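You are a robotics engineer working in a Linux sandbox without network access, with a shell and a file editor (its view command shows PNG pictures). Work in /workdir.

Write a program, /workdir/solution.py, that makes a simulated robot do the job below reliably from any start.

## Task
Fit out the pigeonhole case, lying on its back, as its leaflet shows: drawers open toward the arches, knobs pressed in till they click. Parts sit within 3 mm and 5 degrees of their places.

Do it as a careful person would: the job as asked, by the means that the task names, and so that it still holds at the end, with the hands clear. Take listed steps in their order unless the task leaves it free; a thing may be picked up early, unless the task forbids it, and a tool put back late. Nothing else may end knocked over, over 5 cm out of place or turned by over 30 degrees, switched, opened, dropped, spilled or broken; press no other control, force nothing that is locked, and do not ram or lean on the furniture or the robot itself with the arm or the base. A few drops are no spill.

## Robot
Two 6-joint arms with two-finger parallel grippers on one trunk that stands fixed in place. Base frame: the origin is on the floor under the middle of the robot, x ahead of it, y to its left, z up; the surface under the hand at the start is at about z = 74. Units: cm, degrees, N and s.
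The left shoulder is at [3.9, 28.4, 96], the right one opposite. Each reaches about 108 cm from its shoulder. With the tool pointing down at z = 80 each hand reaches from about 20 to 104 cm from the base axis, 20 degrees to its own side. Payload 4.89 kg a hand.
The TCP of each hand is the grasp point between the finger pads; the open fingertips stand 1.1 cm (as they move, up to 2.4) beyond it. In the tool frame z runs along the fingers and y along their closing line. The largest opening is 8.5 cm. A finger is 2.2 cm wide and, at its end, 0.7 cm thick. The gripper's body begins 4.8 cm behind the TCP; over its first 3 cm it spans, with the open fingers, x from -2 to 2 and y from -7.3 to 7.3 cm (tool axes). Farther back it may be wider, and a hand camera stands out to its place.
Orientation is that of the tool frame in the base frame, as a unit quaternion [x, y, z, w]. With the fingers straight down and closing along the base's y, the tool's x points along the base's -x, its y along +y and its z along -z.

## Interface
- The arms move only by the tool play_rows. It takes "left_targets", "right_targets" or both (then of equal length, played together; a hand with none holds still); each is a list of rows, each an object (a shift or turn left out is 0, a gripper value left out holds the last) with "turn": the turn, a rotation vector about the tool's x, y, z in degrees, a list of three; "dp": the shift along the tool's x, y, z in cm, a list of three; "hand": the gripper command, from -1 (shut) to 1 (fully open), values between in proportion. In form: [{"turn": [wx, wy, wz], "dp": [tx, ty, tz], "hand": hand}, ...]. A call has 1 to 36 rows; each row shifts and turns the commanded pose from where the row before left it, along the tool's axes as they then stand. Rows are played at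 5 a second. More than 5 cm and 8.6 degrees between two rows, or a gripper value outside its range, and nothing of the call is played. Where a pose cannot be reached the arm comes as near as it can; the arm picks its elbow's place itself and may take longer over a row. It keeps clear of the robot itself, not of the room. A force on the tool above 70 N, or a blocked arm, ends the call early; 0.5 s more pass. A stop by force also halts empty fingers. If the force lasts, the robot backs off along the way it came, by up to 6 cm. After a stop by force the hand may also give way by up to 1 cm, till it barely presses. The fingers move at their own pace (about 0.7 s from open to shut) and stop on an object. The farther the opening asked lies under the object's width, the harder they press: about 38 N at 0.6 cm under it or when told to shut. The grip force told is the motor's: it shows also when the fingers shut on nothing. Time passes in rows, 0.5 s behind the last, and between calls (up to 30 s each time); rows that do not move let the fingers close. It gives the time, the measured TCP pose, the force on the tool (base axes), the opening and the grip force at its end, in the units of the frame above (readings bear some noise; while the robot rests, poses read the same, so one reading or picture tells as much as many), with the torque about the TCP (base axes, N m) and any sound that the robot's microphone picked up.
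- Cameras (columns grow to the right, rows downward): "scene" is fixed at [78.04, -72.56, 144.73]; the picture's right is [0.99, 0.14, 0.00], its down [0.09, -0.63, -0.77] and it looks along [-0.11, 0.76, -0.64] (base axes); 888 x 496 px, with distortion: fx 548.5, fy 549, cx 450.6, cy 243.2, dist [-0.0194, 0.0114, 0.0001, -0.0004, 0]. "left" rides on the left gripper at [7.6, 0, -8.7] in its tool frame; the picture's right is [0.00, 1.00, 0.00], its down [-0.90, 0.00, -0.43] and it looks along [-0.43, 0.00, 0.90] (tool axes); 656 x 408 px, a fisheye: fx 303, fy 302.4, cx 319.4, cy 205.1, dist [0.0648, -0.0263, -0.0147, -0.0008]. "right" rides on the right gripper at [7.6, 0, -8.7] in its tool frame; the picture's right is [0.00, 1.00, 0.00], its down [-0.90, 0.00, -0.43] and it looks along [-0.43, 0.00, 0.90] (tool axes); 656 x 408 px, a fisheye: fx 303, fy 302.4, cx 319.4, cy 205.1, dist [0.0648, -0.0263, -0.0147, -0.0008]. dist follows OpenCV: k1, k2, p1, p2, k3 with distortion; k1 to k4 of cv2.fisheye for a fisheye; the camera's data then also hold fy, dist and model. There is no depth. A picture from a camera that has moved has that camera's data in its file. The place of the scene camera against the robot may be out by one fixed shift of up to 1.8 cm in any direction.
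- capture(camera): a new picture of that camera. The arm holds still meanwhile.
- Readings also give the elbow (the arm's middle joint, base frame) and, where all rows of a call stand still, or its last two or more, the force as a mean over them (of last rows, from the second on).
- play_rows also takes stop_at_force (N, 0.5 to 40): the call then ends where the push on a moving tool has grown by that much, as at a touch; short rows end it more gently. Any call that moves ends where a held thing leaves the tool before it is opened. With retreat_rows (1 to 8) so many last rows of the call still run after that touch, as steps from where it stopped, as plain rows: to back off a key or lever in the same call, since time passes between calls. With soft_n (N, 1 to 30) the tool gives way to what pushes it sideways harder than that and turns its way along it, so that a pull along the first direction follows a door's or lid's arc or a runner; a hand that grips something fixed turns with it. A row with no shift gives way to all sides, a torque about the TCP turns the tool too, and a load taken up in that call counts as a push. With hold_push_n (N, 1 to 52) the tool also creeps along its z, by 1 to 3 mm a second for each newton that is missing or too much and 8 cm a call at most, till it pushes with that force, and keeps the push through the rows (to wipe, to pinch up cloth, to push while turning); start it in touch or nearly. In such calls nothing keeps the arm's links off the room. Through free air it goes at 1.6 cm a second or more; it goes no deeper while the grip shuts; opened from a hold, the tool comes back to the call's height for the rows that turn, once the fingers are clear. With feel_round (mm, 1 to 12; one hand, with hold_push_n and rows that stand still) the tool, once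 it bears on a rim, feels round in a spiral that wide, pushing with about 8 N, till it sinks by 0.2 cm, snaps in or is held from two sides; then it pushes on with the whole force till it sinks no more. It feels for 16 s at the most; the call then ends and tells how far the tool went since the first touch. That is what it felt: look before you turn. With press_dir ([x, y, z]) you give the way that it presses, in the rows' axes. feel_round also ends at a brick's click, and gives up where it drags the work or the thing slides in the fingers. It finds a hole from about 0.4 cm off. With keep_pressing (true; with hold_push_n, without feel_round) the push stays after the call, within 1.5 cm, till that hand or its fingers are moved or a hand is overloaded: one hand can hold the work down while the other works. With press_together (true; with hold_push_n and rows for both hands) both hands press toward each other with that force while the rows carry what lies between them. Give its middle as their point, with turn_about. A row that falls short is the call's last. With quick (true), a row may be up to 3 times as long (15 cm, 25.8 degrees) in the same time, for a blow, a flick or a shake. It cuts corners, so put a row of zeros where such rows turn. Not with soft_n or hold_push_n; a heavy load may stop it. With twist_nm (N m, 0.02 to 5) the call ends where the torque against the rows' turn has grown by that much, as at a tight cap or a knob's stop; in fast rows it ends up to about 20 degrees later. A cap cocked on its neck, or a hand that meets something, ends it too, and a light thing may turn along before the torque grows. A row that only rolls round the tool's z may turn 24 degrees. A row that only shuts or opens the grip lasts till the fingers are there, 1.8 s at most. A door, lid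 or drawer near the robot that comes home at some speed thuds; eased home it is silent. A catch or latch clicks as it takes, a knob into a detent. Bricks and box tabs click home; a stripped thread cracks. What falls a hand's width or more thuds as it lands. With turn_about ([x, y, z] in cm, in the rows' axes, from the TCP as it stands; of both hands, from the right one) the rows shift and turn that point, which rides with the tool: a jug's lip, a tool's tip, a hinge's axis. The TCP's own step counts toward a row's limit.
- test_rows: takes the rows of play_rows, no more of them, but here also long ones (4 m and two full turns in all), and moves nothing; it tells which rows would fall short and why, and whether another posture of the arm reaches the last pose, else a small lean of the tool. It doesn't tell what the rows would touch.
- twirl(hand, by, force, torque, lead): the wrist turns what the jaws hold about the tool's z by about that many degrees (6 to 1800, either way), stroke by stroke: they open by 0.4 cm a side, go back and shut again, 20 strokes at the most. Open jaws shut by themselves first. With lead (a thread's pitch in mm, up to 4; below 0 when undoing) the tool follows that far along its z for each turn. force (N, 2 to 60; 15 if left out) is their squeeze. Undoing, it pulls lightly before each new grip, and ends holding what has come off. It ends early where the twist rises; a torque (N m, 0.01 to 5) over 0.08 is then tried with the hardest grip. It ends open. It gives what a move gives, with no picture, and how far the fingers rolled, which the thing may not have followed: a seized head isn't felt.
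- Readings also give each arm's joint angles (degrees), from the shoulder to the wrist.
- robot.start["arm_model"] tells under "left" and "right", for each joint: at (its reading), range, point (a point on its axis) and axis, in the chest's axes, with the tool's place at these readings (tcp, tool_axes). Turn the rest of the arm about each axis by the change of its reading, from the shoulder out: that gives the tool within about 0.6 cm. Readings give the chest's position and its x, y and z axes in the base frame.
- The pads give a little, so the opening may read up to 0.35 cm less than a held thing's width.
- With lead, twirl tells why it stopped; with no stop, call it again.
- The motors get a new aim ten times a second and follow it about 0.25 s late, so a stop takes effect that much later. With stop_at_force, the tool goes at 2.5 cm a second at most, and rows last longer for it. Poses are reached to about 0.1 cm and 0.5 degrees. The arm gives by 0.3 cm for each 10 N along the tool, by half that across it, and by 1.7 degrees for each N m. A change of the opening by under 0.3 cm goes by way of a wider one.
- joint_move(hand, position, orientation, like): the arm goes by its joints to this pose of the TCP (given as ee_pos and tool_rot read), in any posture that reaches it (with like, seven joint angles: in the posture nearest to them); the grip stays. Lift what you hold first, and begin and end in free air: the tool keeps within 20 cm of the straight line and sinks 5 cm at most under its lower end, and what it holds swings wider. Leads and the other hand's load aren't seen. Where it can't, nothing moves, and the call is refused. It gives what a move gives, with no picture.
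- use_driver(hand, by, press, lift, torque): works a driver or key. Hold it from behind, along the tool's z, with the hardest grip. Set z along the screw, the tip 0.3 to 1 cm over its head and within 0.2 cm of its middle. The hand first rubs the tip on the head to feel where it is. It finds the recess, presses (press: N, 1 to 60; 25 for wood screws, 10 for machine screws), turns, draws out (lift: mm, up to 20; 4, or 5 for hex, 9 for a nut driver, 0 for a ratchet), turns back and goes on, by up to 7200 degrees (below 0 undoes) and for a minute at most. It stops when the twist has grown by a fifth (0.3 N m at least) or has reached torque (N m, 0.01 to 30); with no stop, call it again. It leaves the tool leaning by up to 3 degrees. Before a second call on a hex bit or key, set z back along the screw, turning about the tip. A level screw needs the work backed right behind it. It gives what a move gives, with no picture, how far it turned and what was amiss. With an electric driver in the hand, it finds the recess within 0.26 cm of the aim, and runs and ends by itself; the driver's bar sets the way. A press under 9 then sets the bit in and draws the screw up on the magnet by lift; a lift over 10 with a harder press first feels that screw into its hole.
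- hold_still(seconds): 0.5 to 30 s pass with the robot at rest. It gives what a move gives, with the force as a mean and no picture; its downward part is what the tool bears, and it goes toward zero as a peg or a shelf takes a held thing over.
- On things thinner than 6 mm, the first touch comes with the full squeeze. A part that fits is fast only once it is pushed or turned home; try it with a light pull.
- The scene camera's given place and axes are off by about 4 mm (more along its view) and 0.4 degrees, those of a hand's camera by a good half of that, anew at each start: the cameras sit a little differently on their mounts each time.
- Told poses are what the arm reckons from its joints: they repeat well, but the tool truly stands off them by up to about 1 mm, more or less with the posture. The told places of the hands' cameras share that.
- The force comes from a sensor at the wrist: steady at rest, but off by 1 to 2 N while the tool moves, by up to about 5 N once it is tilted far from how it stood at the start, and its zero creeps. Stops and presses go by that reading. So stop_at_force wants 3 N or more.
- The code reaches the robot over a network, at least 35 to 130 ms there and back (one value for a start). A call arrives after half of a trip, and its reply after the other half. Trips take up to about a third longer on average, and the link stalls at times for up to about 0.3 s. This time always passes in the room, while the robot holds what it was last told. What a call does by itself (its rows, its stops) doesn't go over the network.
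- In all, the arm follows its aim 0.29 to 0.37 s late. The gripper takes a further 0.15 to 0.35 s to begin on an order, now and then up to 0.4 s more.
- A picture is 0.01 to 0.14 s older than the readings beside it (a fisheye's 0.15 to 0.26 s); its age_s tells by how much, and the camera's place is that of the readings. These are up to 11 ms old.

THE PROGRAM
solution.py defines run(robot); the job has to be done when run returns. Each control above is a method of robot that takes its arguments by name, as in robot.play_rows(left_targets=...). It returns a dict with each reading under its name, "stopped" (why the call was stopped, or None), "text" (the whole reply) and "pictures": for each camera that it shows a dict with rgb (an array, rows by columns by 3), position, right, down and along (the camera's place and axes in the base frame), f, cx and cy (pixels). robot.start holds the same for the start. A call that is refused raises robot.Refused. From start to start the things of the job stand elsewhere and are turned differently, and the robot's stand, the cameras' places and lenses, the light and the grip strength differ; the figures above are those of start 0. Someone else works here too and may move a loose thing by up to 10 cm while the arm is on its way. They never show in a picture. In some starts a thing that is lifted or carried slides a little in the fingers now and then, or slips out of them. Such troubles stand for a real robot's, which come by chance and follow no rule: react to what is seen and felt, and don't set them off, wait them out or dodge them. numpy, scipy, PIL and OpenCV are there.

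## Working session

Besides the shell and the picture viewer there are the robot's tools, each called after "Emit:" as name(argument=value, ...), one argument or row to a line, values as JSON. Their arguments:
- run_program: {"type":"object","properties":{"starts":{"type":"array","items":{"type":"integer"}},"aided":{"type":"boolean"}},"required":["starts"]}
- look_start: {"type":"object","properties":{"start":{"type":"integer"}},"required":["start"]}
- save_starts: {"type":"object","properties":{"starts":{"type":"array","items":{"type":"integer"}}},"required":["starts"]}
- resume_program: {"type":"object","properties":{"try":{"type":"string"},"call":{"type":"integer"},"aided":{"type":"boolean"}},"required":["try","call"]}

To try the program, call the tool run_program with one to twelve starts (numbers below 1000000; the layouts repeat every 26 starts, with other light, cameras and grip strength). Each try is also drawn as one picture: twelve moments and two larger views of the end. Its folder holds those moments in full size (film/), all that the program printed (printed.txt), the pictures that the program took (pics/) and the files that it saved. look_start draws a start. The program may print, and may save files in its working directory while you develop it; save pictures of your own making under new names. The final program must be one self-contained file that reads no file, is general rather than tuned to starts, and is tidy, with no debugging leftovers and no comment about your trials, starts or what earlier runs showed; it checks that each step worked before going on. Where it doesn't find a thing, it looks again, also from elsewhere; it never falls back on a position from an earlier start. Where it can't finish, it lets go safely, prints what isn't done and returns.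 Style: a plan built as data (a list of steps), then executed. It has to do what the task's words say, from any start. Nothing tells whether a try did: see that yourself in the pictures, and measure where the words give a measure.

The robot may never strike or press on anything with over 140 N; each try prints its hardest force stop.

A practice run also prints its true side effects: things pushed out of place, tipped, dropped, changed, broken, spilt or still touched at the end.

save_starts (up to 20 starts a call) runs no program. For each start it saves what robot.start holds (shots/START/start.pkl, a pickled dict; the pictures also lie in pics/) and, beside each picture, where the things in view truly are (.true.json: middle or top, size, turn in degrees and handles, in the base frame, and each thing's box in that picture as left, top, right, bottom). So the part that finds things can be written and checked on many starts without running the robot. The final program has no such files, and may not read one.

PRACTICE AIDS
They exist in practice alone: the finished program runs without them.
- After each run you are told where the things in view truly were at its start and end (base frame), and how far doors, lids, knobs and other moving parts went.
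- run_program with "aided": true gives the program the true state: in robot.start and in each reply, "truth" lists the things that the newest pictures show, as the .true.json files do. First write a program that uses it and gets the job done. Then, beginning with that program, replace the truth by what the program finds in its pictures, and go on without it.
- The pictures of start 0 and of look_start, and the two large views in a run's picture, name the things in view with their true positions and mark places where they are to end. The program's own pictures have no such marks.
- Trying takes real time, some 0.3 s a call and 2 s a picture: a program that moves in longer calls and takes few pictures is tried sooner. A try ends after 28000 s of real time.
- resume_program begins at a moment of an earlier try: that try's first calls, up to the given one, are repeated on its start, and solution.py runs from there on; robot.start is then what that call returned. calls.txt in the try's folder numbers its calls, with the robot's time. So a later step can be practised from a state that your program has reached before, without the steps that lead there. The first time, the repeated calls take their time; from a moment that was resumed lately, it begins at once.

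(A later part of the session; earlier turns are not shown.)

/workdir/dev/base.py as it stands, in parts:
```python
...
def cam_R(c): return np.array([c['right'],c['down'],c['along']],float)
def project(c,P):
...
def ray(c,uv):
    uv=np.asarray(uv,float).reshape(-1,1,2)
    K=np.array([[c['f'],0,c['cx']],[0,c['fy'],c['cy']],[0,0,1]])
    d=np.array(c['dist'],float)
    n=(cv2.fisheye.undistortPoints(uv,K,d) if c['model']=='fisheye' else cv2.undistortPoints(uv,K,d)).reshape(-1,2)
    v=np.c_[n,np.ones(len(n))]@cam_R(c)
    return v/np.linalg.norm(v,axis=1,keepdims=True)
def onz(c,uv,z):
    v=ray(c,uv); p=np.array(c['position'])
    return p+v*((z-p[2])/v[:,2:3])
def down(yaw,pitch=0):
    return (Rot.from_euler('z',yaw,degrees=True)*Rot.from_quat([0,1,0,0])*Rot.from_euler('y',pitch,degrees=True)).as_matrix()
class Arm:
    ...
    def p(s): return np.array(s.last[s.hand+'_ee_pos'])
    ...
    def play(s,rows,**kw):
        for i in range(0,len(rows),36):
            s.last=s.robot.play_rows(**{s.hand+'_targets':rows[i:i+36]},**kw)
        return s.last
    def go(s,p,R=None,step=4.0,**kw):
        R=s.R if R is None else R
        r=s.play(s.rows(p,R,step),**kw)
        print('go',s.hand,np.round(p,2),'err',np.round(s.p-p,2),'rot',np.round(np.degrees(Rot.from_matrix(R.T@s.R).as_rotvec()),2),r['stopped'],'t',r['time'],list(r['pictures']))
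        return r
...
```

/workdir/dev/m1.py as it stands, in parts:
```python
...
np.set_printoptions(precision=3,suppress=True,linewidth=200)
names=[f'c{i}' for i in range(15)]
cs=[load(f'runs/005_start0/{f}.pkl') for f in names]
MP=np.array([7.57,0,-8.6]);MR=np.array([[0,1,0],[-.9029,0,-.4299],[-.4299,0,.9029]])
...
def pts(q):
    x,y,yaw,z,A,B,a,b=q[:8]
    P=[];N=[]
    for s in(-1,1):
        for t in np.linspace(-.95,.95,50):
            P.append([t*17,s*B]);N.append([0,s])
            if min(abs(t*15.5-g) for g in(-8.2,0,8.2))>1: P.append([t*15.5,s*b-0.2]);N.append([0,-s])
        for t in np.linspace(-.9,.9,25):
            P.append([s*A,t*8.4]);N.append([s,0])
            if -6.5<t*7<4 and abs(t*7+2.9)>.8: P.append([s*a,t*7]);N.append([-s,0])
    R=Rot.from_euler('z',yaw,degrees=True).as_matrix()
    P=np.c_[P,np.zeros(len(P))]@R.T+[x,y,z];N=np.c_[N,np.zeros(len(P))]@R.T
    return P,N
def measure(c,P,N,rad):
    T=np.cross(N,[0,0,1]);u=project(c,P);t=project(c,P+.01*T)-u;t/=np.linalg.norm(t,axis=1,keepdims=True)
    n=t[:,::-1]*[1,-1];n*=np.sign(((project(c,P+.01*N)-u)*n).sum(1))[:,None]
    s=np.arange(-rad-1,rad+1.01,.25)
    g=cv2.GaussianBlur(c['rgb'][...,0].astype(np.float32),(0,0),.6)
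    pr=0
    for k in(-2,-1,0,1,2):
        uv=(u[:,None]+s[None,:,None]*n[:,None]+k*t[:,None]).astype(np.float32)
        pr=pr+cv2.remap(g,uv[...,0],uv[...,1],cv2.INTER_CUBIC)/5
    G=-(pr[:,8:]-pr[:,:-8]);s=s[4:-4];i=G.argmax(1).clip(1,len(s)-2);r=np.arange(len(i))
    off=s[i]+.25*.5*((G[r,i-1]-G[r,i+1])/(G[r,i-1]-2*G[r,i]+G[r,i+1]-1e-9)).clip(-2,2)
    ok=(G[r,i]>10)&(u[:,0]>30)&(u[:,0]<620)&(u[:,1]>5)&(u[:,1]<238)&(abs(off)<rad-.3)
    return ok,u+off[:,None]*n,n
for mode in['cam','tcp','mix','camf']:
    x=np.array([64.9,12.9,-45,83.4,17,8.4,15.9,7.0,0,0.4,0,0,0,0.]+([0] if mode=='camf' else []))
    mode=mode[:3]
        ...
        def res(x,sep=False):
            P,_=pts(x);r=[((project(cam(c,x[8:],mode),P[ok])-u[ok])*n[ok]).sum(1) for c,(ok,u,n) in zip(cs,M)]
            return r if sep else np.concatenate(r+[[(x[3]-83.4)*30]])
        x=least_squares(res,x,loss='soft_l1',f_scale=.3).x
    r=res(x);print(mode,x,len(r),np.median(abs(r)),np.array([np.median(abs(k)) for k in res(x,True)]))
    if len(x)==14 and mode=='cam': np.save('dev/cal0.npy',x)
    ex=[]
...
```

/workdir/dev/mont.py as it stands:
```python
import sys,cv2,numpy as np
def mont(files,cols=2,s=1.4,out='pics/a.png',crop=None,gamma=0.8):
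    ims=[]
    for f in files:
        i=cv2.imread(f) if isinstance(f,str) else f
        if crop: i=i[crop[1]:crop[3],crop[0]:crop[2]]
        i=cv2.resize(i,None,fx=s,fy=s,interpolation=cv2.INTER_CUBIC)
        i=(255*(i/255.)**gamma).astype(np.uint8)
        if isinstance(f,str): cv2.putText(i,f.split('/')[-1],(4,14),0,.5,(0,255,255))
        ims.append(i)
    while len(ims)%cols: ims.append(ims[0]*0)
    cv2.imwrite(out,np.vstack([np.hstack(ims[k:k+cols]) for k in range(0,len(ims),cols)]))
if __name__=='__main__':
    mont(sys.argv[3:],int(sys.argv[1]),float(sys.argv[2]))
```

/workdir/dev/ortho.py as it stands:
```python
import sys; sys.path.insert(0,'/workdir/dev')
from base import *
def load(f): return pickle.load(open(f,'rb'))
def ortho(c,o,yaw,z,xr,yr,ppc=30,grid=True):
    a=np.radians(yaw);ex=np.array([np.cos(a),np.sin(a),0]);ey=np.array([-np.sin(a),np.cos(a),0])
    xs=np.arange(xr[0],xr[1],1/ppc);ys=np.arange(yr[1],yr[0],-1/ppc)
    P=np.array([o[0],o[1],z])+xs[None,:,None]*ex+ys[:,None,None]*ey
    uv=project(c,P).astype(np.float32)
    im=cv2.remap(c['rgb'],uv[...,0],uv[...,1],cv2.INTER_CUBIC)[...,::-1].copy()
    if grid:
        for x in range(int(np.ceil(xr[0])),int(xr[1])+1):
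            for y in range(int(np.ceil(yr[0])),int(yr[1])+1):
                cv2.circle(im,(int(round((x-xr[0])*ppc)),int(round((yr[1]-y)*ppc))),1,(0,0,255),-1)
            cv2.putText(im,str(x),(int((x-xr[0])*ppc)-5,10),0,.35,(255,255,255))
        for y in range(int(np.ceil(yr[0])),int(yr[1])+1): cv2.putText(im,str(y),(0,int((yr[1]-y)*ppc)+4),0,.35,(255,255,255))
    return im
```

```bash
cd /workdir; d=runs/006_start0; grep -A1 TOUCH $d/printed.txt | cut -c1-70 | grep -v '^--'; python3 - <<'E'
import sys; sys.path.insert(0,'/workdir/dev')
from ortho import *
d='runs/006_start0/'
def side(c,o,ex,xr=(-10,12),zr=(-3,22),ppc=26):
    xs=np.arange(xr[0],xr[1],1/ppc);ys=np.arange(zr[1],zr[0],-1/ppc)
    P=np.array(o)+xs[None,:,None]*np.array(ex)+ys[:,None,None]*np.array([0,0,1])
    uv=project(c,P).astype(np.float32)
    im=cv2.remap(c['rgb'],uv[...,0],uv[...,1],cv2.INTER_CUBIC)[...,::-1].copy()
    im=(255*(im/255.)**.55).astype(np.uint8)
    for x in range(xr[0],xr[1]):
        for y in range(zr[0],zr[1]): cv2.circle(im,(int((x-xr[0])*ppc),int((zr[1]-y)*ppc)),1,(0,0,255) if x%5 and y%5 else (0,255,255),-1)
    return im
ims=[side(load(d+n+'.pkl'),[62,-20+dy,104],[1,0,0],xr=(-12,12)) for n,dy in [('g0_8.5',0),('g90_0',1.1),('g90_2',1.1),('g90_4',1.1),('g90_6',1.1),('g90_8.5',1.1)]]
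cv2.imwrite('pics/a.png',np.vstack([np.hstack(ims[:3]),np.hstack(ims[3:])]))
E
```

```text
TOUCH left [62.21299423  4.55613998] [62.22  4.54 85.72] stopped in ro
    [62.22  4.54 85.72] [0.1, -0.8, 0.9]
TOUCH left [64.9 12.9] [64.87 12.9  77.2 ] stopped in row 18 (left han
    [64.87 12.9  77.2 ] [0.3, 0.3, 1.5]
TOUCH left (67, -11) [ 66.89 -11.09  76.43] stopped in row 14 (left ha
    [ 66.89 -11.09  76.43] [0.4, -0.5, 1.3]
TOUCH right [62.21299423  4.55613998] [62.24  4.5  85.63] stopped in r
    [62.24  4.5  85.63] [0.0, 0.5, 0.5]
TOUCH right [64.9 12.9] [64.92 12.89 77.13] stopped in row 19 (right h
    [64.91 12.89 77.13] [-0.3, 0.3, 0.7]
TOUCH right (67, -11) [ 67.   -10.98  76.35] stopped in row 15 (right 
    [ 67.   -10.98  76.36] [0.1, 0.4, 0.9]
```

View /workdir/pics/a.png

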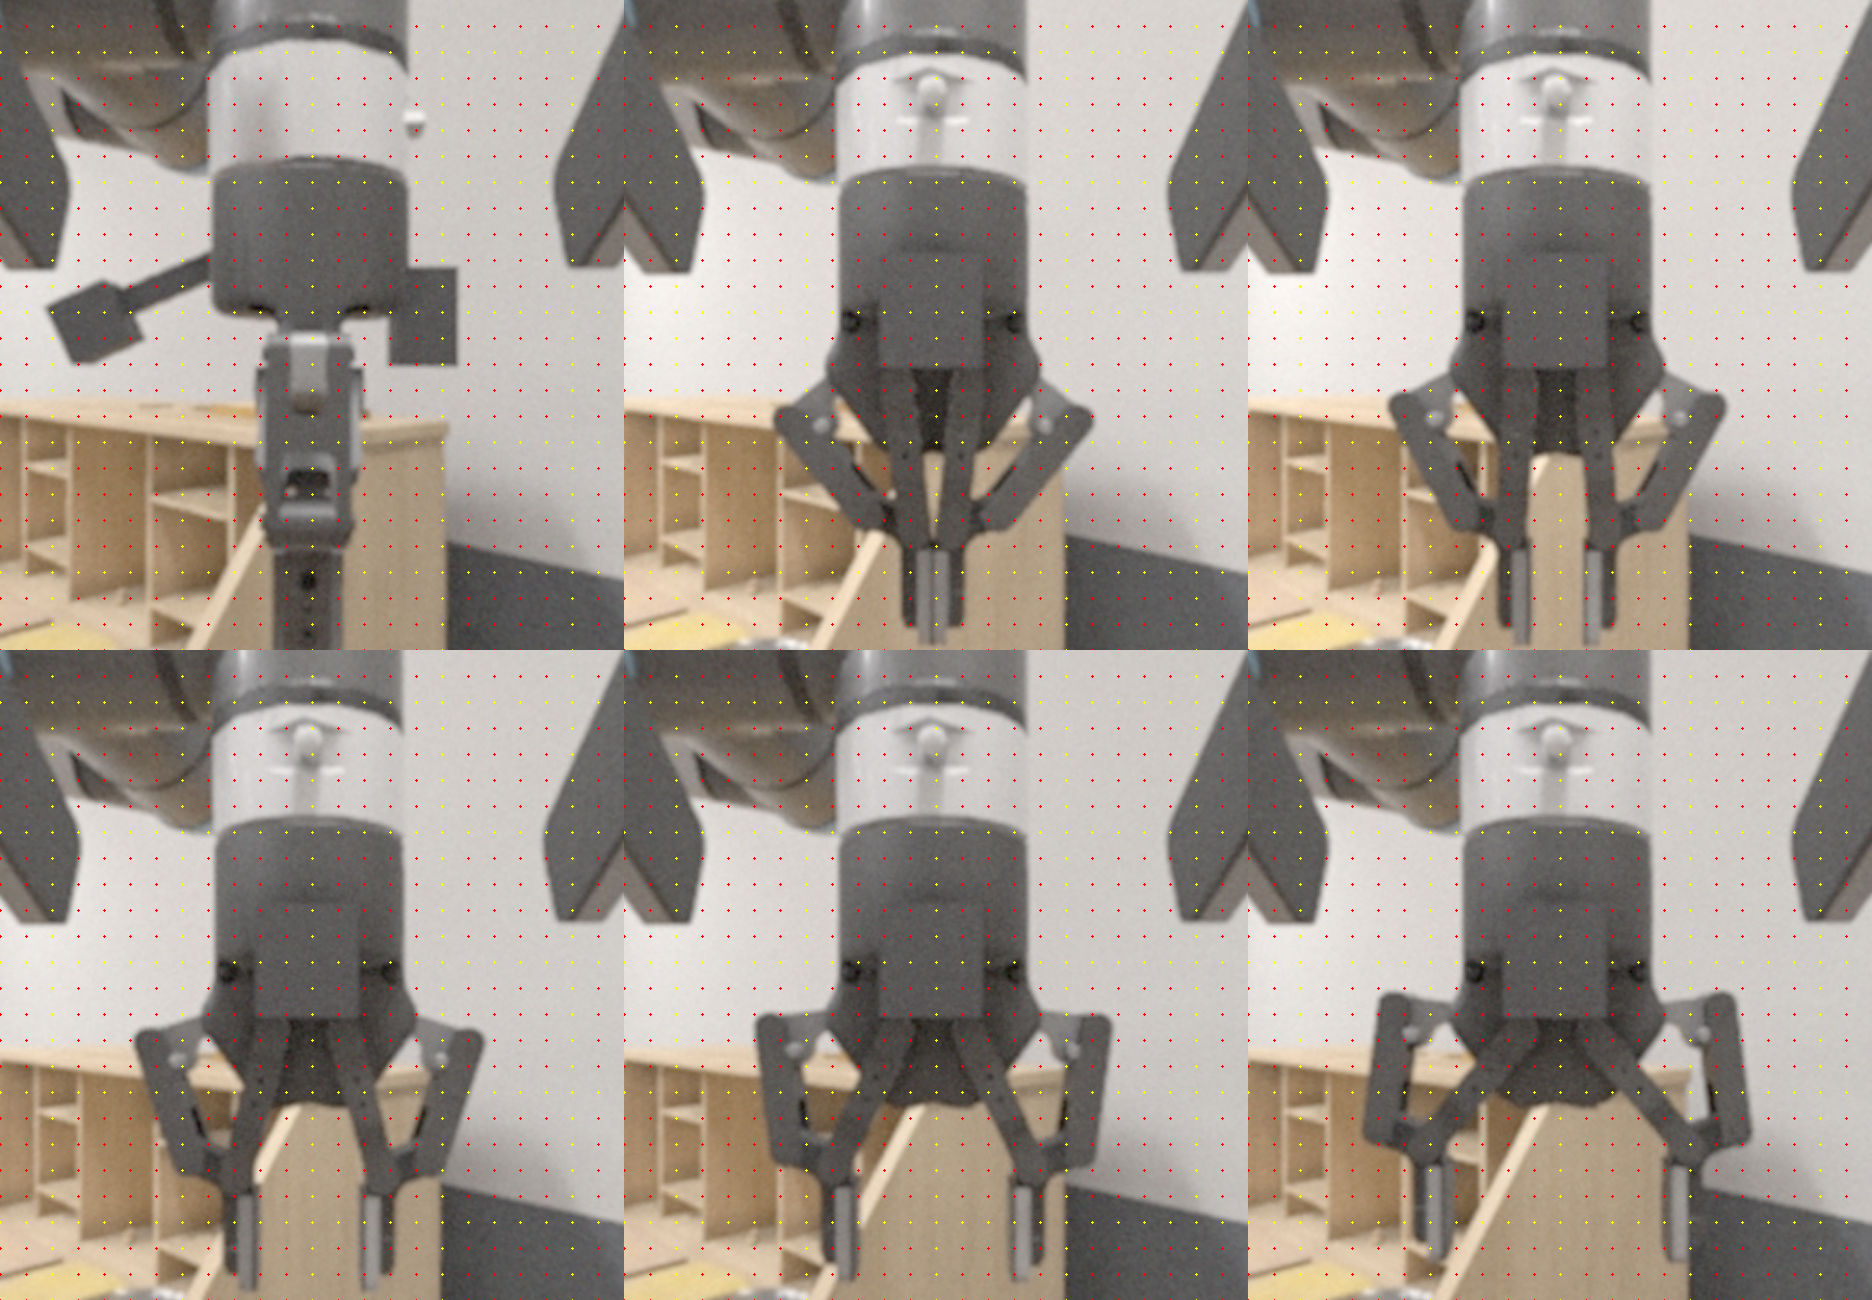

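```bash
cd /workdir; python3 - <<'E'
s=open('dev/m1.py').read()
s=s.replace("names=[f'c{i}' for i in range(15)]","names=[f'{sys.argv[1]}{i}' for i in range(12)]").replace('005_start0','006_start0')
s=s.replace("(x[3]-83.4)*30","(x[3]-83.3)*.01").replace("-45,83.4,17,8.4,15.9,7.0,0,0.4,0","-45,83.3,17,8.4,15.9,7.0,0,0.3*(sys.argv[1]=='l'),0")
s=s.replace("'dev/cal0.npy'","f'dev/cal0{sys.argv[1]}.npy'")
s=s.replace("""            P.append([t*17,s*B]);N.append([0,s])""","""            P.append([t*17,s*B]);N.append([0,s]);O.append(1)""")
s=s.replace("P.append([t*15.5,s*b-0.2]);N.append([0,-s])","P.append([t*15.5,s*b-0.2]);N.append([0,-s]);O.append(0)")
s=s.replace("N.append([s,0])","N.append([s,0]);O.append(1)").replace("N.append([-s,0])","N.append([-s,0]);O.append(0)")
s=s.replace("    P=[];N=[]","    global O\n    P=[];N=[];O=[]")
s=s.replace("    ok=(G[r,i]>10)","    ok=((((c['position']-P)*N).sum(1)<0)==np.array(O,bool))&(G[r,i]>10)")
open('dev/m1.py','w').write(s)
E
python3 dev/m1.py l; python3 dev/m1.py r
```

```text
cam [ 64.826  12.838 -44.883  83.091  16.949   8.376  15.86    7.002   0.106   0.294   0.511  -0.033   0.094  -0.002] 1598 0.16515963621034802 [0.278 0.187 0.16  0.123 0.118 0.109 0.188 0.128 0.132 0.261 0.153 0.167]
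[[ 0.072  0.132  2.045 -0.008 -0.013  0.04  -0.118 -0.025 -0.074 -0.173 -0.241  0.136]
 [ 0.283 -0.046 -1.82  -0.03   0.066 -0.048 -0.072  0.014  0.061 -0.129  0.067  0.093]
 [ 0.131  0.265  4.685 -0.009 -0.029  0.02  -0.045  0.067 -0.151  0.035 -0.249 -0.294]]
tcp [ 64.892  12.824 -45.097  83.151  16.992   8.394  15.899   7.018   0.13    0.312   0.424   0.013   0.113  -0.118] 1598 0.1475217499192944 [0.132 0.174 0.143 0.202 0.124 0.119 0.087 0.324 0.128 0.171 0.167 0.105]
[[ 0.064 -0.076  1.962 -0.1   -0.213  0.013 -0.039  0.404 -0.053 -0.126 -0.097  0.016]
 [-0.024  0.197 -1.787  0.063 -0.008 -0.052 -0.013 -0.438  0.047 -0.096  0.23  -0.06 ]
 [ 0.113  0.022  4.551 -0.11   0.109 -0.021  0.052  0.089 -0.056 -0.101 -0.139 -0.145]]
mix [ 64.853  12.835 -44.911  83.18   16.987   8.39   15.895   7.014   0.171   0.352   0.408  -0.056   0.168  -0.002] 1598 0.1505902391386041 [0.193 0.127 0.199 0.123 0.112 0.171 0.286 0.121 0.137 0.309 0.124 0.098]
[[ 0.082  0.079  2.094 -0.039 -0.154  0.15  -0.167  0.001 -0.086 -0.224  0.006 -0.004]
 [ 0.111 -0.007 -1.864  0.003 -0.056 -0.061 -0.101 -0.014  0.052 -0.197  0.131  0.095]
 [ 0.169  0.002  4.927 -0.026  0.096  0.092  0.059  0.061 -0.148 -0.141 -0.199 -0.204]]
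cam [ 64.826  12.839 -44.886  83.091  16.95    8.376  15.861   7.002   0.106   0.295   0.523  -0.037   0.094  -0.005  -0.045] 1598 0.16396945122889436 [0.275 0.192 0.198 0.129 0.115 0.108 0.186 0.123 0.125 0.257 0.147 0.171]
[[ 0.077  0.129  2.     0.013 -0.007  0.042 -0.112 -0.023 -0.07  -0.174 -0.244  0.13 ]
 [ 0.282 -0.045 -1.781 -0.055  0.072 -0.049 -0.073  0.013  0.059 -0.13   0.063  0.094]
 [ 0.121  0.265  4.642 -0.014 -0.034  0.011 -0.027  0.06  -0.136  0.034 -0.274 -0.304]]
cam [ 64.767  12.799 -44.86   83.009  16.96    8.377  15.896   7.024  -0.2    -0.122   0.013  -0.062  -0.123   0.027] 1501 0.13542489327564117 [0.177 0.105 0.181 0.13  0.109 0.093 0.111 0.148 0.147 0.231 0.096 0.137]
[[-0.178 -0.031  1.815  0.031 -0.131 -0.019 -0.112  0.122  0.095 -0.153 -0.062 -0.092]
 [ 0.348 -0.062 -1.689 -0.076 -0.093  0.075  0.1   -0.168  0.042 -0.133  0.144 -0.069]
 [ 0.045  0.117  4.277 -0.184  0.085 -0.031 -0.124  0.018 -0.015 -0.031 -0.337 -0.157]]
tcp [ 64.892  12.881 -44.977  83.208  16.942   8.367  15.876   7.015  -0.215   0.015  -0.195  -0.078  -0.186   0.024] 1502 0.16087936388083401 [0.076 0.139 0.279 0.154 0.172 0.168 0.119 0.226 0.193 0.251 0.154 0.114]
[[-0.019  0.108  1.887  0.03   0.352  0.375  0.008 -0.313 -0.188  0.124 -0.188 -0.157]
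 [ 0.049 -0.056 -1.758 -0.078  0.115 -0.244 -0.075  0.097  0.018  0.143  0.238 -0.131]
 [-0.152 -0.09   4.6   -0.041 -0.154 -0.015  0.208  0.077 -0.003 -0.2   -0.179  0.044]]
mix [ 64.859  12.888 -44.852  83.169  16.956   8.373  15.89    7.022  -0.176  -0.036  -0.19   -0.026  -0.105   0.048] 1503 0.13386973655537915 [0.186 0.127 0.23  0.176 0.124 0.099 0.199 0.072 0.142 0.119 0.162 0.14 ]
[[ 0.026  0.006  1.895  0.077  0.201  0.052  0.217 -0.042 -0.057  0.016 -0.205 -0.157]
 [ 0.257 -0.063 -1.76  -0.124  0.073 -0.004 -0.298 -0.104 -0.016  0.036  0.243 -0.033]
 [-0.112 -0.092  4.516 -0.049 -0.091  0.014  0.318  0.077 -0.128 -0.092 -0.268  0.029]]
cam [ 64.767  12.8   -44.859  83.011  16.96    8.377  15.896   7.024  -0.199  -0.118   0.022  -0.069  -0.123   0.028  -0.037] 1503 0.13598486478612914 [0.173 0.112 0.21  0.135 0.109 0.093 0.103 0.146 0.147 0.233 0.1   0.143]
[[-0.172 -0.034  1.785  0.053 -0.129 -0.017 -0.102  0.123  0.096 -0.155 -0.066 -0.096]
 [ 0.35  -0.064 -1.662 -0.097 -0.088  0.071  0.094 -0.166  0.042 -0.13   0.144 -0.068]
 [ 0.03   0.114  4.239 -0.201  0.083 -0.034 -0.111  0.014 -0.005 -0.033 -0.354 -0.165]]
```

```bash
cd /workdir; python3 - <<'E'
import sys; sys.path.insert(0,'/workdir/dev')
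from ortho import *
def fix(c,m):
    R=cam_R(c);d=dict(c);d['position']=c['position']+R.T@m[:3];d['right'],d['down'],d['along']=Rot.from_rotvec(np.radians(m[3:6])).as_matrix()@R
    return d
m=np.array([-0.2,0,-0.25,-.06,-.12,0])
k=fix(load('runs/005_start0/k0.pkl'),m);v=fix(load('runs/005_start0/v0.pkl'),m)
A=np.zeros((3,3));b=np.zeros(3)
for c,uv in [(k,[352,160]),(v,[575,213])]:
    r=ray(c,uv)[0];M=np.eye(3)-np.outer(r,r);A+=M;b+=M@c['position']
for z in (76.3,76.6,77,77.3): print(onz(k,[352,160],z))
E
cat dev/base.py > solution.py; cat >> solution.py <<'E'
CAM=np.array([7.6,0,-8.7])
def tip(w): return 2.4-5.668+np.sqrt(5.7**2-(w/2-.6)**2)
def run(robot):
    L=Arm(robot,'left');R=Arm(robot,'right')
    def snap(A,name):
        L.last=R.last=robot.hold_still(seconds=0.8); A.snap(name)
    def grip(A,w):
        r=A.play([{'hand':w/4.25-1}]); print('grip',w,r[A.hand+'_grip_width'],r[A.hand+'_grasp_force'],r['time']); return r
    def st(A,tag):
        print(tag,A.last['time'],A.p,np.round(np.degrees(Rot.from_matrix(down(0).T@A.R).as_rotvec()),2),A.last[A.hand+'_ft_force'])
    R.go([62,-20,104],down(0))
    for i in range(3): R.last=robot.hold_still(seconds=0.5); st(R,'hold')
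    for i in range(3): R.play([{}]); st(R,'zero')
    for d in (.02,.02,.05,.05,.1,.1,-.1,-.1,1,-1,3,-3): R.play([{'dp':[0,d,0]}]); st(R,f'dy{d}');R.last=robot.hold_still(seconds=0.5); st(R,'    hold')
    for d in (.1,.1,.2,-.2,1,-1): R.play([{'turn':[0,d,0]}]); st(R,f'ry{d}')
    def show(A,B,name,p,yaw,ztip,w,wopen,yaws,dz):
        s=1 if A is R else -1
        Rl=down(-90*s,-64.5)
        B.go([50,40*s,112],down(0))
        grip(A,wopen)
        A.go([p[0],p[1],104],down(yaw)); z=ztip+tip(w)
        A.go([p[0],p[1],z+2.5],down(yaw)); snap(A,name+'_pre')
        A.go([p[0],p[1],z],down(yaw),step=1)
        grip(A,0); snap(A,name+'_in')
        A.go([p[0],p[1],104],down(yaw),step=2)
        A.go([62,-20*s,108],down(yaws[0])); snap(A,name+'_up')
        B.go([62,25*s,112],down(-90*s))
        for k,(yw,dist,h) in enumerate(zip(yaws,*dz)):
            A.go([62,-20*s,108],down(yw))
            Rl=down(-90*s,-64.5-h[1])
            B.go(np.array([62,(-20+dist)*s,108+h[0]])-Rl@CAM,Rl); snap(B,f'{name}_{k}')
        B.go(B.p+[0,12*s,5]);B.go([50,40*s,112],down(0))
        A.go([p[0],p[1],104],down(yaw)); A.go([p[0],p[1],z+9],down(yaw)); A.go([p[0],p[1],z+.05],down(yaw),step=.5,stop_at_force=10)
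        grip(A,wopen); A.go([p[0],p[1],104],down(yaw))
    show(R,L,'knob',(52.45,-6.65),-20,75.6,1.6,4,[90],([16],[(-3,0)]))
    show(R,L,'val',(62.2+.8*np.sin(np.radians(10)),-15.7+.8*np.cos(np.radians(10))),-10,74.4,1,4,[0,90],([17,19],[(-3,0),(-3,0)]))
    show(R,L,'slat',(79.7,-9.4),-45,80.9,.6,3,[0,90],([17,20],[(-9,0),(-9,0)]))
    show(R,L,'rail',(91.9,-16.7),44,74.3,2.1,5,[0,10,-170],([17,17,17],[(-3,0),(-10,15),(-10,15)]))
E
sed -i 's/\[0,10,-170\],(\[17,17,17\],\[(-3,0),(-10,15),(-10,15)\])/[0,0,90],([17,16,33],[(-3,0),(-12,15),(-3,0)])/' solution.py
```

```text
[[52.23106092 -6.5463889  76.3       ]]
[[52.13278508 -6.54899494 76.6       ]]
[[52.00175063 -6.55246966 77.        ]]
[[51.90347479 -6.5550757  77.3       ]]
```

```bash
cd /workdir; python3 - <<'E'
import sys; sys.path.insert(0,'/workdir/dev')
from ortho import *
def fix(c,m):
    R=cam_R(c);d=dict(c);d['position']=c['position']+R.T@m[:3];d['right'],d['down'],d['along']=Rot.from_rotvec(np.radians(m[3:6])).as_matrix()@R
    return d
m=np.array([-0.2,0,-0.25,-.06,-.12,0])
v=fix(load('runs/005_start0/v0.pkl'),m)
print(onz(v,[530+140/7.14,170+125/7.14],74))
for z in (76,76.5,77,77.5): print(onz(v,[530+335/7.14,170+280/7.14],z))
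E
```

```text
[[63.73289156 -2.29943601 74.        ]]
[[64.20193377 -1.48668883 76.        ]]
[[63.95631312 -2.09600768 76.5       ]]
[[63.71069247 -2.70532654 77.        ]]
[[63.46507183 -3.3146454  77.5       ]]
```

```bash
cd /workdir; sed -i 's/(52.45,-6.65),-20,75.6/(52.1,-6.55),-20,75.3/' solution.py
```

```text
(no output)
```

Emit:
run_program(
  starts=[0],
  aided=true,
)

```text
start 0: the program ran to its end; ended at 244 s after 157 calls; force stops 0; side effects: none; picture: runs/007_start0/film.png
truly, at the start (base frame, cm): pigeonhole case middle [64.9, 12.9, 79.2], turned -45.0 degrees; grooved divider middle [41.9, 37.0, 78.6], turned -45.0 degrees; grooved divider middle [45.3, 33.6, 78.6], turned -45.0 degrees; grooved divider middle [48.7, 30.2, 78.6], turned -45.0 degrees; shelf slat middle [79.7, -9.4, 78.6], turned -45.0 degrees; stamp drawer middle [28.6, 25.4, 78.2], turned -107.0 degrees; arched valance middle [46.8, 13.8, 74.4], turned 128.0 degrees; shelf slat middle [82.8, -6.3, 78.6], turned -45.0 degrees; stamp drawer middle [40.2, 9.5, 78.2], turned 38.0 degrees; arched valance middle [62.2, -15.7, 74.4], turned -10.0 degrees; shelf slat middle [85.9, -3.2, 78.6], turned -45.0 degrees; stamp drawer middle [33.9, 18.2, 78.2], turned -55.0 degrees; arched valance middle [59.2, -4.2, 74.4], turned -30.0 degrees; shelf slat middle [89.0, -0.1, 78.6], turned -45.0 degrees; stamp drawer middle [49.1, 1.0, 78.2], turned 127.0 degrees; arched valance middle [74.5, -9.1, 74.4], turned 137.0 degrees
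truly, at the end (base frame, cm): pigeonhole case middle [64.9, 12.9, 79.2], turned -45.0 degrees; grooved divider middle [41.9, 37.0, 78.6], turned -45.0 degrees; grooved divider middle [45.3, 33.6, 78.6], turned -45.0 degrees; grooved divider middle [48.7, 30.2, 78.6], turned -45.0 degrees; shelf slat middle [79.7, -9.5, 78.6], turned -45.0 degrees; stamp drawer middle [28.6, 25.4, 78.2], turned -107.0 degrees; arched valance middle [46.8, 13.8, 74.4], turned 128.0 degrees; shelf slat middle [82.8, -6.3, 78.6], turned -45.0 degrees; arched valance middle [62.2, -15.6, 74.4], turned -9.0 degrees; shelf slat middle [85.9, -3.2, 78.6], turned -45.0 degrees; stamp drawer middle [33.9, 18.2, 78.2], turned -55.0 degrees; arched valance middle [59.2, -4.2, 74.4], turned -30.0 degrees; shelf slat middle [89.0, -0.1, 78.6], turned -45.0 degrees; stamp drawer middle [49.1, 1.0, 78.2], turned 127.0 degrees; arched valance middle [74.5, -9.1, 74.4], turned 137.0 degrees; walnut cornice middle [96.7, -11.9, 74.7], turned 44.0 degrees
.01 -0.03  0.04] rot [-0.4  -0.24 -0.08] None t 166.9 []
go left [ 62.   -11.12 102.11] err [-0.03 -0.05  0.03] rot [-0.29 -0.39 -0.01] None t 167.9 []
go left [ 61.99   0.83 107.14] err [-0.04 -0.   -0.02] rot [-0.07 -0.07  0.04] None t 170.9 []
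go left [ 50  40 112] err [0.05 0.   0.35] rot [0. 0. 0.] None t 174.4 []
go right [ 79.7  -9.4 104. ] err [-0.09  0.1  -0.03] rot [ 0.17 -0.19 -0.33] None t 178.5 []
go right [79.7  -9.4  92.32] err [0.07 0.02 0.06] rot [-0.47  0.07  0.28] None t 179.8 []
go right [79.7  -9.4  83.37] err [ 0.04 -0.06  0.12] rot [ 0.02 -0.26 -0.33] None t 184.4 []
grip 3 3.0 0.0 185.9
go right [ 79.7  -9.4 104. ] err [-0.11 -0.07 -0.03] rot [-0.04 -0.11  0.18] None t 187.9 []
go left [ 50  40 112] err [ 0.08 -0.01  0.  ] rot [-0.23  0.11  0.11] None t 188.8 []
grip 5 5.0 0.0 190.1
go right [ 91.9 -16.7 104. ] err [-4.16  2.39  0.03] rot [ 0.39 -0.34 29.86] None t 192.7 []
go right [ 91.9  -16.7   79.21] err [-0.1   0.11  0.01] rot [-0.11 -0.04 -0.05] None t 194.8 []
go right [ 91.9  -16.7   76.71] err [-0.01 -0.04 -0.04] rot [-0.06 -0.15  0.06] None t 197.6 []
grip 0 2.18 37.5 199.1
go right [ 91.9 -16.7 104. ] err [-0.01 -0.01 -9.78] rot [-0.04  0.11  0.1 ] None t 203.3 []
go right [ 62 -20 108] err [ 0.06 -0.07 -0.06] rot [ 0.11  0.11 -0.34] None t 206.9 []
go left [ 62  25 112] err [ 0.05 -0.04 -0.1 ] rot [0.08 0.41 0.32] None t 211.5 []
go right [ 62 -20 108] err [-0.04 -0.07 -0.03] rot [ 0.   -0.34  0.23] None t 213.3 []
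go left [ 62.   -14.12 108.11] err [0.16 0.07 0.21] rot [-0.2   0.15 -0.16] None t 216.1 []
go right [ 62 -20 108] err [-0.06 -0.06  0.05] rot [0.11 0.34 0.23] None t 218.5 []
go left [ 62.   -13.94 101.89] err [-0.02 -0.04  0.03] rot [-0.25  0.18  0.21] None t 219.6 []
go right [ 62 -20 108] err [ 0.2  -0.14  0.09] rot [0.49 0.16 1.94] None t 224.2 []
go left [ 62.     1.88 108.11] err [ 0.05  0.03 -0.05] rot [-0.16 -0.21  0.2 ] None t 225.9 []
go left [ 62.03  13.87 113.07] err [-0.09  0.03  0.05] rot [-0.11 -0.11 -0.03] None t 228.9 []
go left [ 50  40 112] err [ 0.11 -0.02  0.02] rot [0.23 0.   0.11] None t 232.5 []
go right [ 91.9 -16.7 104. ] err [-3.63 -0.29  0.26] rot [ 0.21  0.09 -5.69] None t 234.9 []
go right [ 91.9  -16.7   85.71] err [0.01 0.09 0.16] rot [ 0.13 -0.32  0.21] None t 236.6 []
go right [ 91.9  -16.7   76.76] err [-0.08 -0.02 -0.  ] rot [-0.3   0.74  0.21] None t 241.2 []
grip 5 5.0 0.0 242.7
go right [ 91.9 -16.7 104. ] err [-0.18  0.03 -8.81] rot [ 0.3  -0.13  0.31] None t 244.4 []
```

```bash
cd /workdir; d=runs/007_start0; head -38 $d/printed.txt | cut -c1-90; grep -E "^grip 0|stopped" $d/printed.txt | cut -c1-150;  python3 dev/mont.py 4 0.74 $d/knob_in.png $d/knob_0.png $d/val_in.png $d/val_0.png $d/val_1.png $d/slat_in.png $d/slat_0.png $d/slat_1.png $d/rail_pre.png $d/rail_in.png $d/rail_up.png $d/rail_0.png $d/rail_1.png $d/rail_2.png $d/slat_up.png $d/val_up.png
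```

```text
go right [ 62 -20 104] err [-0.01  0.    0.08] rot [0.   0.11 0.  ] None t 1.3 []
hold 2.4 [ 61.98 -20.04 104.06] [0. 0. 0.] [0.0, 0.0, 0.7]
hold 3.5 [ 61.98 -20.04 104.06] [0. 0. 0.] [0.2, 0.1, 0.7]
hold 4.6 [ 61.98 -20.04 104.06] [0. 0. 0.] [0.1, 0.0, 0.8]
zero 5.5 [ 61.98 -20.03 104.06] [0. 0. 0.] [-0.1, 0.0, 0.7]
zero 6.4 [ 61.98 -20.04 104.06] [0. 0. 0.] [0.4, 0.0, 0.9]
zero 7.4 [ 61.98 -20.03 104.06] [0. 0. 0.] [0.2, -0.2, 0.8]
dy0.02 8.3 [ 61.98 -20.04 104.06] [0. 0. 0.] [-0.3, 0.1, 0.6]
    hold 9.4 [ 61.98 -20.04 104.06] [0. 0. 0.] [-0.2, 0.1, 0.7]
dy0.02 10.3 [ 61.98 -20.03 104.06] [0. 0. 0.] [-0.2, 0.0, 0.6]
    hold 11.4 [ 61.98 -20.03 104.06] [0. 0. 0.] [0.1, 0.0, 0.2]
dy0.05 12.3 [ 61.99 -19.93 104.04] [0. 0. 0.] [0.4, 0.1, 0.1]
    hold 13.4 [ 62.   -19.94 104.04] [0. 0. 0.] [0.3, 0.3, 0.3]
dy0.05 14.3 [ 62.   -19.94 104.04] [0. 0. 0.] [0.0, 0.1, 0.3]
    hold 15.4 [ 62.   -19.94 104.04] [0. 0. 0.] [0.2, 0.0, 0.3]
dy0.1 16.3 [ 61.96 -19.82 104.04] [0. 0. 0.] [0.1, 0.2, -0.1]
    hold 17.4 [ 61.96 -19.83 104.04] [0. 0. 0.] [-0.1, -0.1, 0.3]
dy0.1 18.3 [ 61.95 -19.71 104.04] [0. 0. 0.] [0.1, 0.1, 0.0]
    hold 19.4 [ 61.95 -19.72 104.04] [0. 0. 0.] [0.2, -0.2, -0.1]
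dy-0.1 20.3 [ 61.95 -19.72 104.04] [0. 0. 0.] [0.0, 0.0, -0.2]
    hold 21.4 [ 61.95 -19.72 104.04] [0. 0. 0.] [0.4, -0.2, 0.1]
dy-0.1 22.3 [ 61.98 -19.91 104.04] [0. 0. 0.] [-0.1, 0.0, 0.1]
    hold 23.4 [ 61.97 -19.9  104.04] [0. 0. 0.] [0.0, -0.1, 0.0]
dy1 24.3 [ 62.02 -18.88 104.05] [0.11 0.   0.  ] [0.0, 0.3, 0.4]
    hold 25.4 [ 62.02 -18.88 104.05] [0. 0. 0.] [-0.2, -0.2, 0.2]
dy-1 26.5 [ 61.97 -19.87 104.08] [0. 0. 0.] [0.0, 0.0, 0.1]
    hold 27.6 [ 61.97 -19.85 104.07] [0. 0. 0.] [-0.1, 0.4, 0.5]
dy3 28.5 [ 62.01 -16.89 104.04] [0.11 0.11 0.  ] [0.2, 0.1, 0.2]
    hold 29.6 [ 62.01 -16.9  104.06] [0. 0. 0.] [-0.1, -0.2, 0.3]
dy-3 30.5 [ 61.97 -19.88 104.06] [-0.11  0.    0.  ] [-0.3, 0.3, 0.9]
    hold 31.6 [ 61.97 -19.84 104.06] [0. 0. 0.] [0.2, 1.0, 0.4]
ry0.1 32.5 [ 61.97 -19.85 104.06] [0. 0. 0.] [0.1, 0.8, 0.3]
ry0.1 33.5 [ 61.97 -19.85 104.06] [0. 0. 0.] [0.1, 0.8, 0.2]
ry0.2 34.4 [ 61.98 -19.93 104.06] [0.11 0.46 0.  ] [0.1, 0.4, 0.1]
ry-0.2 35.3 [ 61.98 -19.92 104.05] [0.11 0.46 0.  ] [0.1, 0.4, 0.5]
ry1 36.3 [ 61.99 -19.81 104.05] [0.23 1.03 0.  ] [0.3, 0.6, 0.2]
ry-1 37.2 [ 61.97 -19.93 104.04] [0.   0.23 0.  ] [-0.4, -0.1, 0.4]
go left [ 50  40 112] err [-0.02 -0.02  0.02] rot [ 0.23 -0.23  0.11] None t 39.3 []
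grip 0 1.55 37.9 48.9
grip 0 1.29 38.0 95.6
grip 0 0.59 36.2 147.4
grip 0 2.18 37.5 199.1
```

View /workdir/pics/a.png

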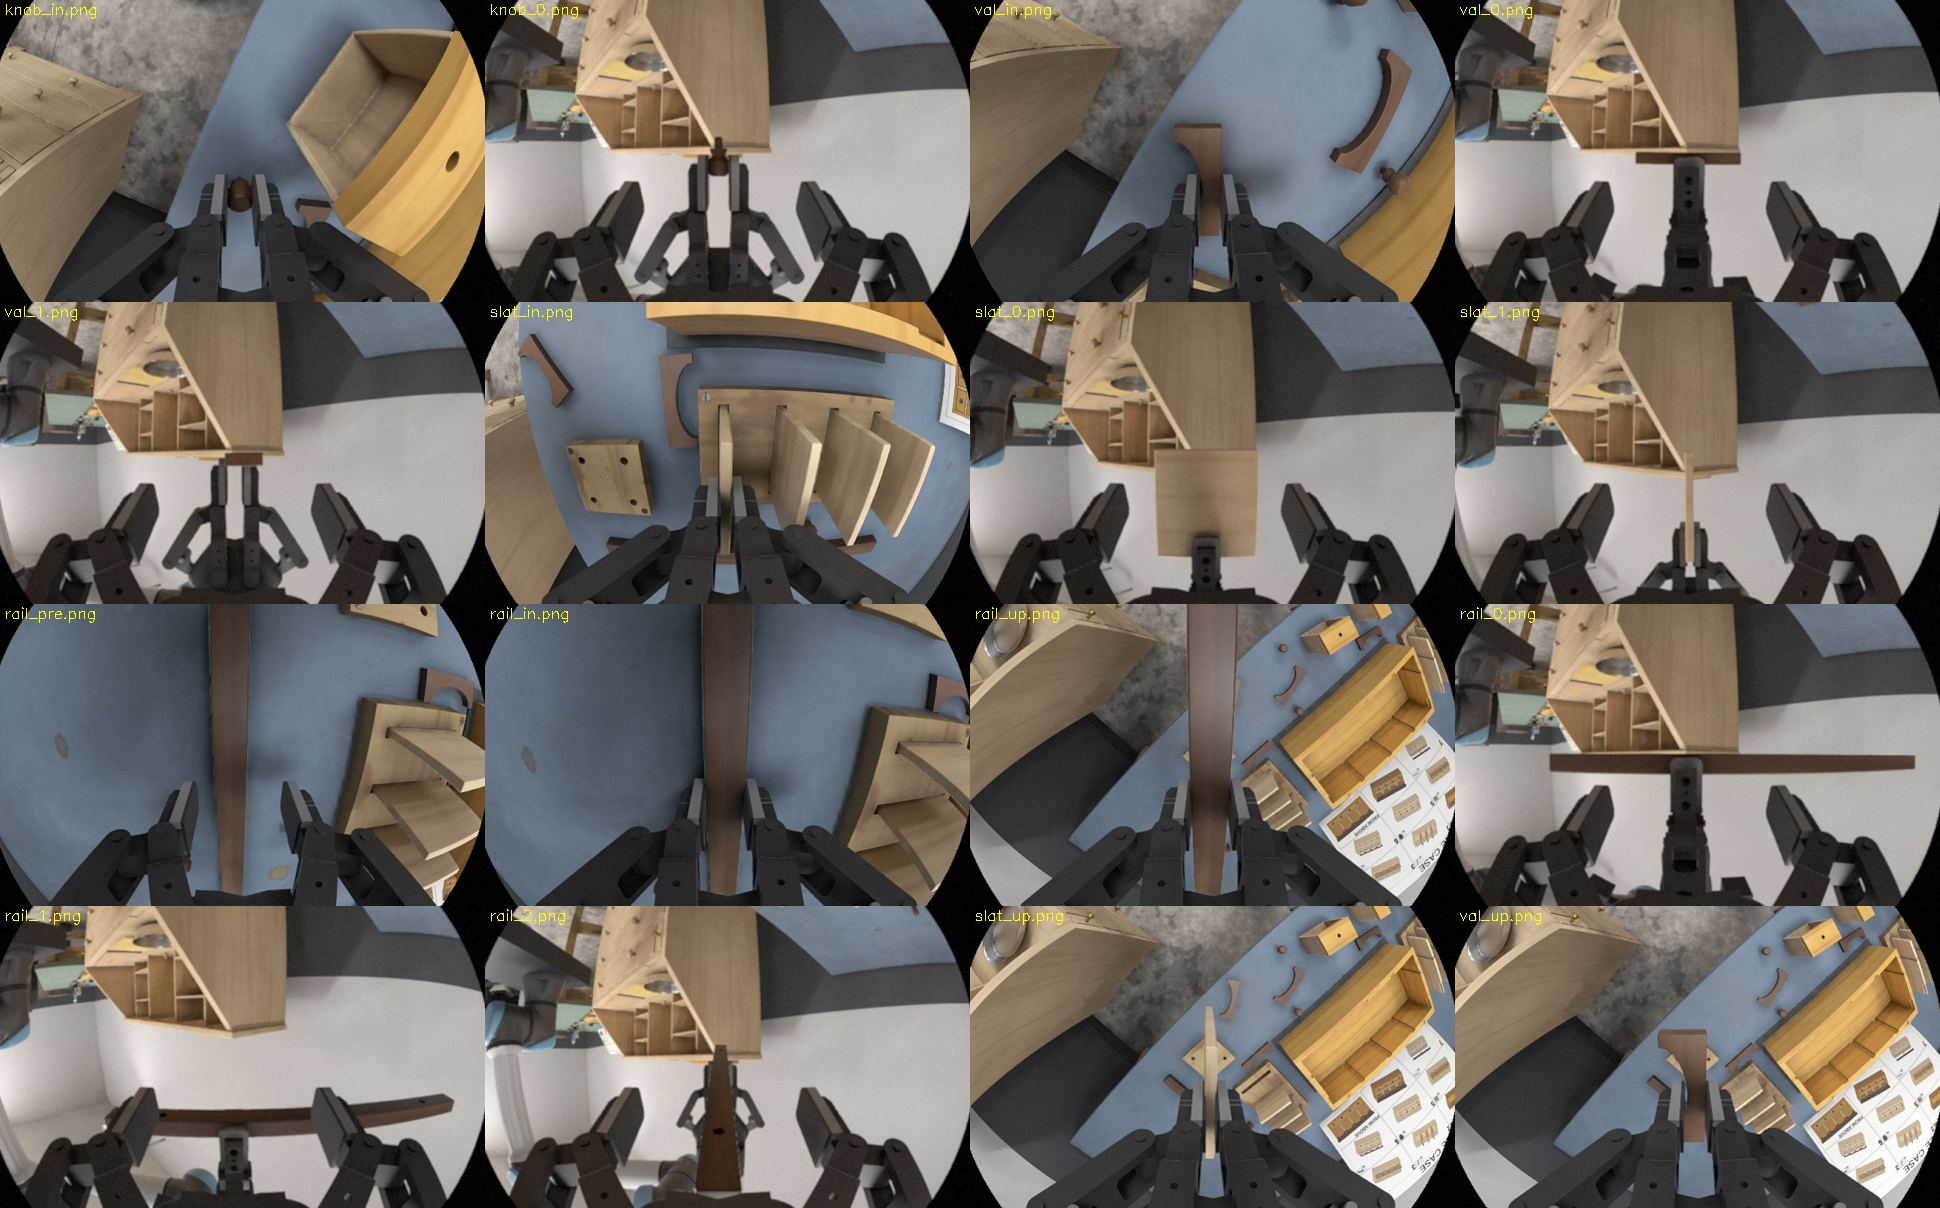

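```bash
cd /workdir; python3 - <<'E'
import sys; sys.path.insert(0,'/workdir/dev')
from ortho import *
d='runs/007_start0/'
def fix(c,m):
    R=cam_R(c);d=dict(c);d['position']=c['position']+R.T@m[:3];d['right'],d['down'],d['along']=Rot.from_rotvec(np.radians(m[3:6])).as_matrix()@R
    return d
ml=np.array([.13,.35,.3,0,.1,0])
def side(c,o,ex,ez,xr,zr,ppc,g=.5):
    xs=np.arange(xr[0],xr[1],1/ppc);ys=np.arange(zr[1],zr[0],-1/ppc)
    P=np.array(o)+xs[None,:,None]*np.array(ex)+ys[:,None,None]*np.array(ez)
    uv=project(c,P).astype(np.float32)
    im=cv2.remap(c['rgb'],uv[...,0],uv[...,1],cv2.INTER_CUBIC)[...,::-1].copy()
    im=(255*(im/255.)**g).astype(np.uint8)
    for x in range(xr[0],xr[1]):
        for y in range(zr[0],zr[1]): cv2.circle(im,(int((x-xr[0])*ppc),int((zr[1]-y)*ppc)),1,(0,0,255) if x%5 and y%5 else (0,255,255),-1)
    return im
L=lambda n:fix(load(d+n+'.pkl'),ml)
X=[1,0,0];Z=[0,0,1];Y=[0,1,0]
a=side(L('rail_0'),[62,-18.9,108],X,Z,(-13,26),(-4,1),48)
b=side(L('rail_1'),[62,-20,105.3],X,Y,(-13,26),(-3,3),48)
c=np.hstack([side(L('knob_0'),[62,-20,108],X,Z,(-2,2),(-5,0),78),side(L('val_0'),[62,-19.4,108],X,Z,(-5,5),(-5,0),78),side(L('slat_0'),[62,-20,108],X,Z,(-5,5),(-11,-6),78)])
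r2=cv2.resize(cv2.imread(d+'rail_2.png')[180:408,260:380],None,fx=2.2,fy=2.2,interpolation=cv2.INTER_CUBIC);r2=(255*(r2/255.)**.5).astype(np.uint8)
s1=cv2.resize(cv2.imread(d+'slat_1.png')[180:294,290:350],None,fx=4.4,fy=4.4,interpolation=cv2.INTER_CUBIC)
e=np.hstack([r2[:500],s1[:500]]+[cv2.resize(cv2.imread(d+n+'.png'),(804,500))[:,k:k+672] for n,k in (('slat_pre',0),('knob_up',0))])
cv2.imwrite('pics/a.png',np.vstack([a,b,c,e]))
E
```

```text
(no output)
```

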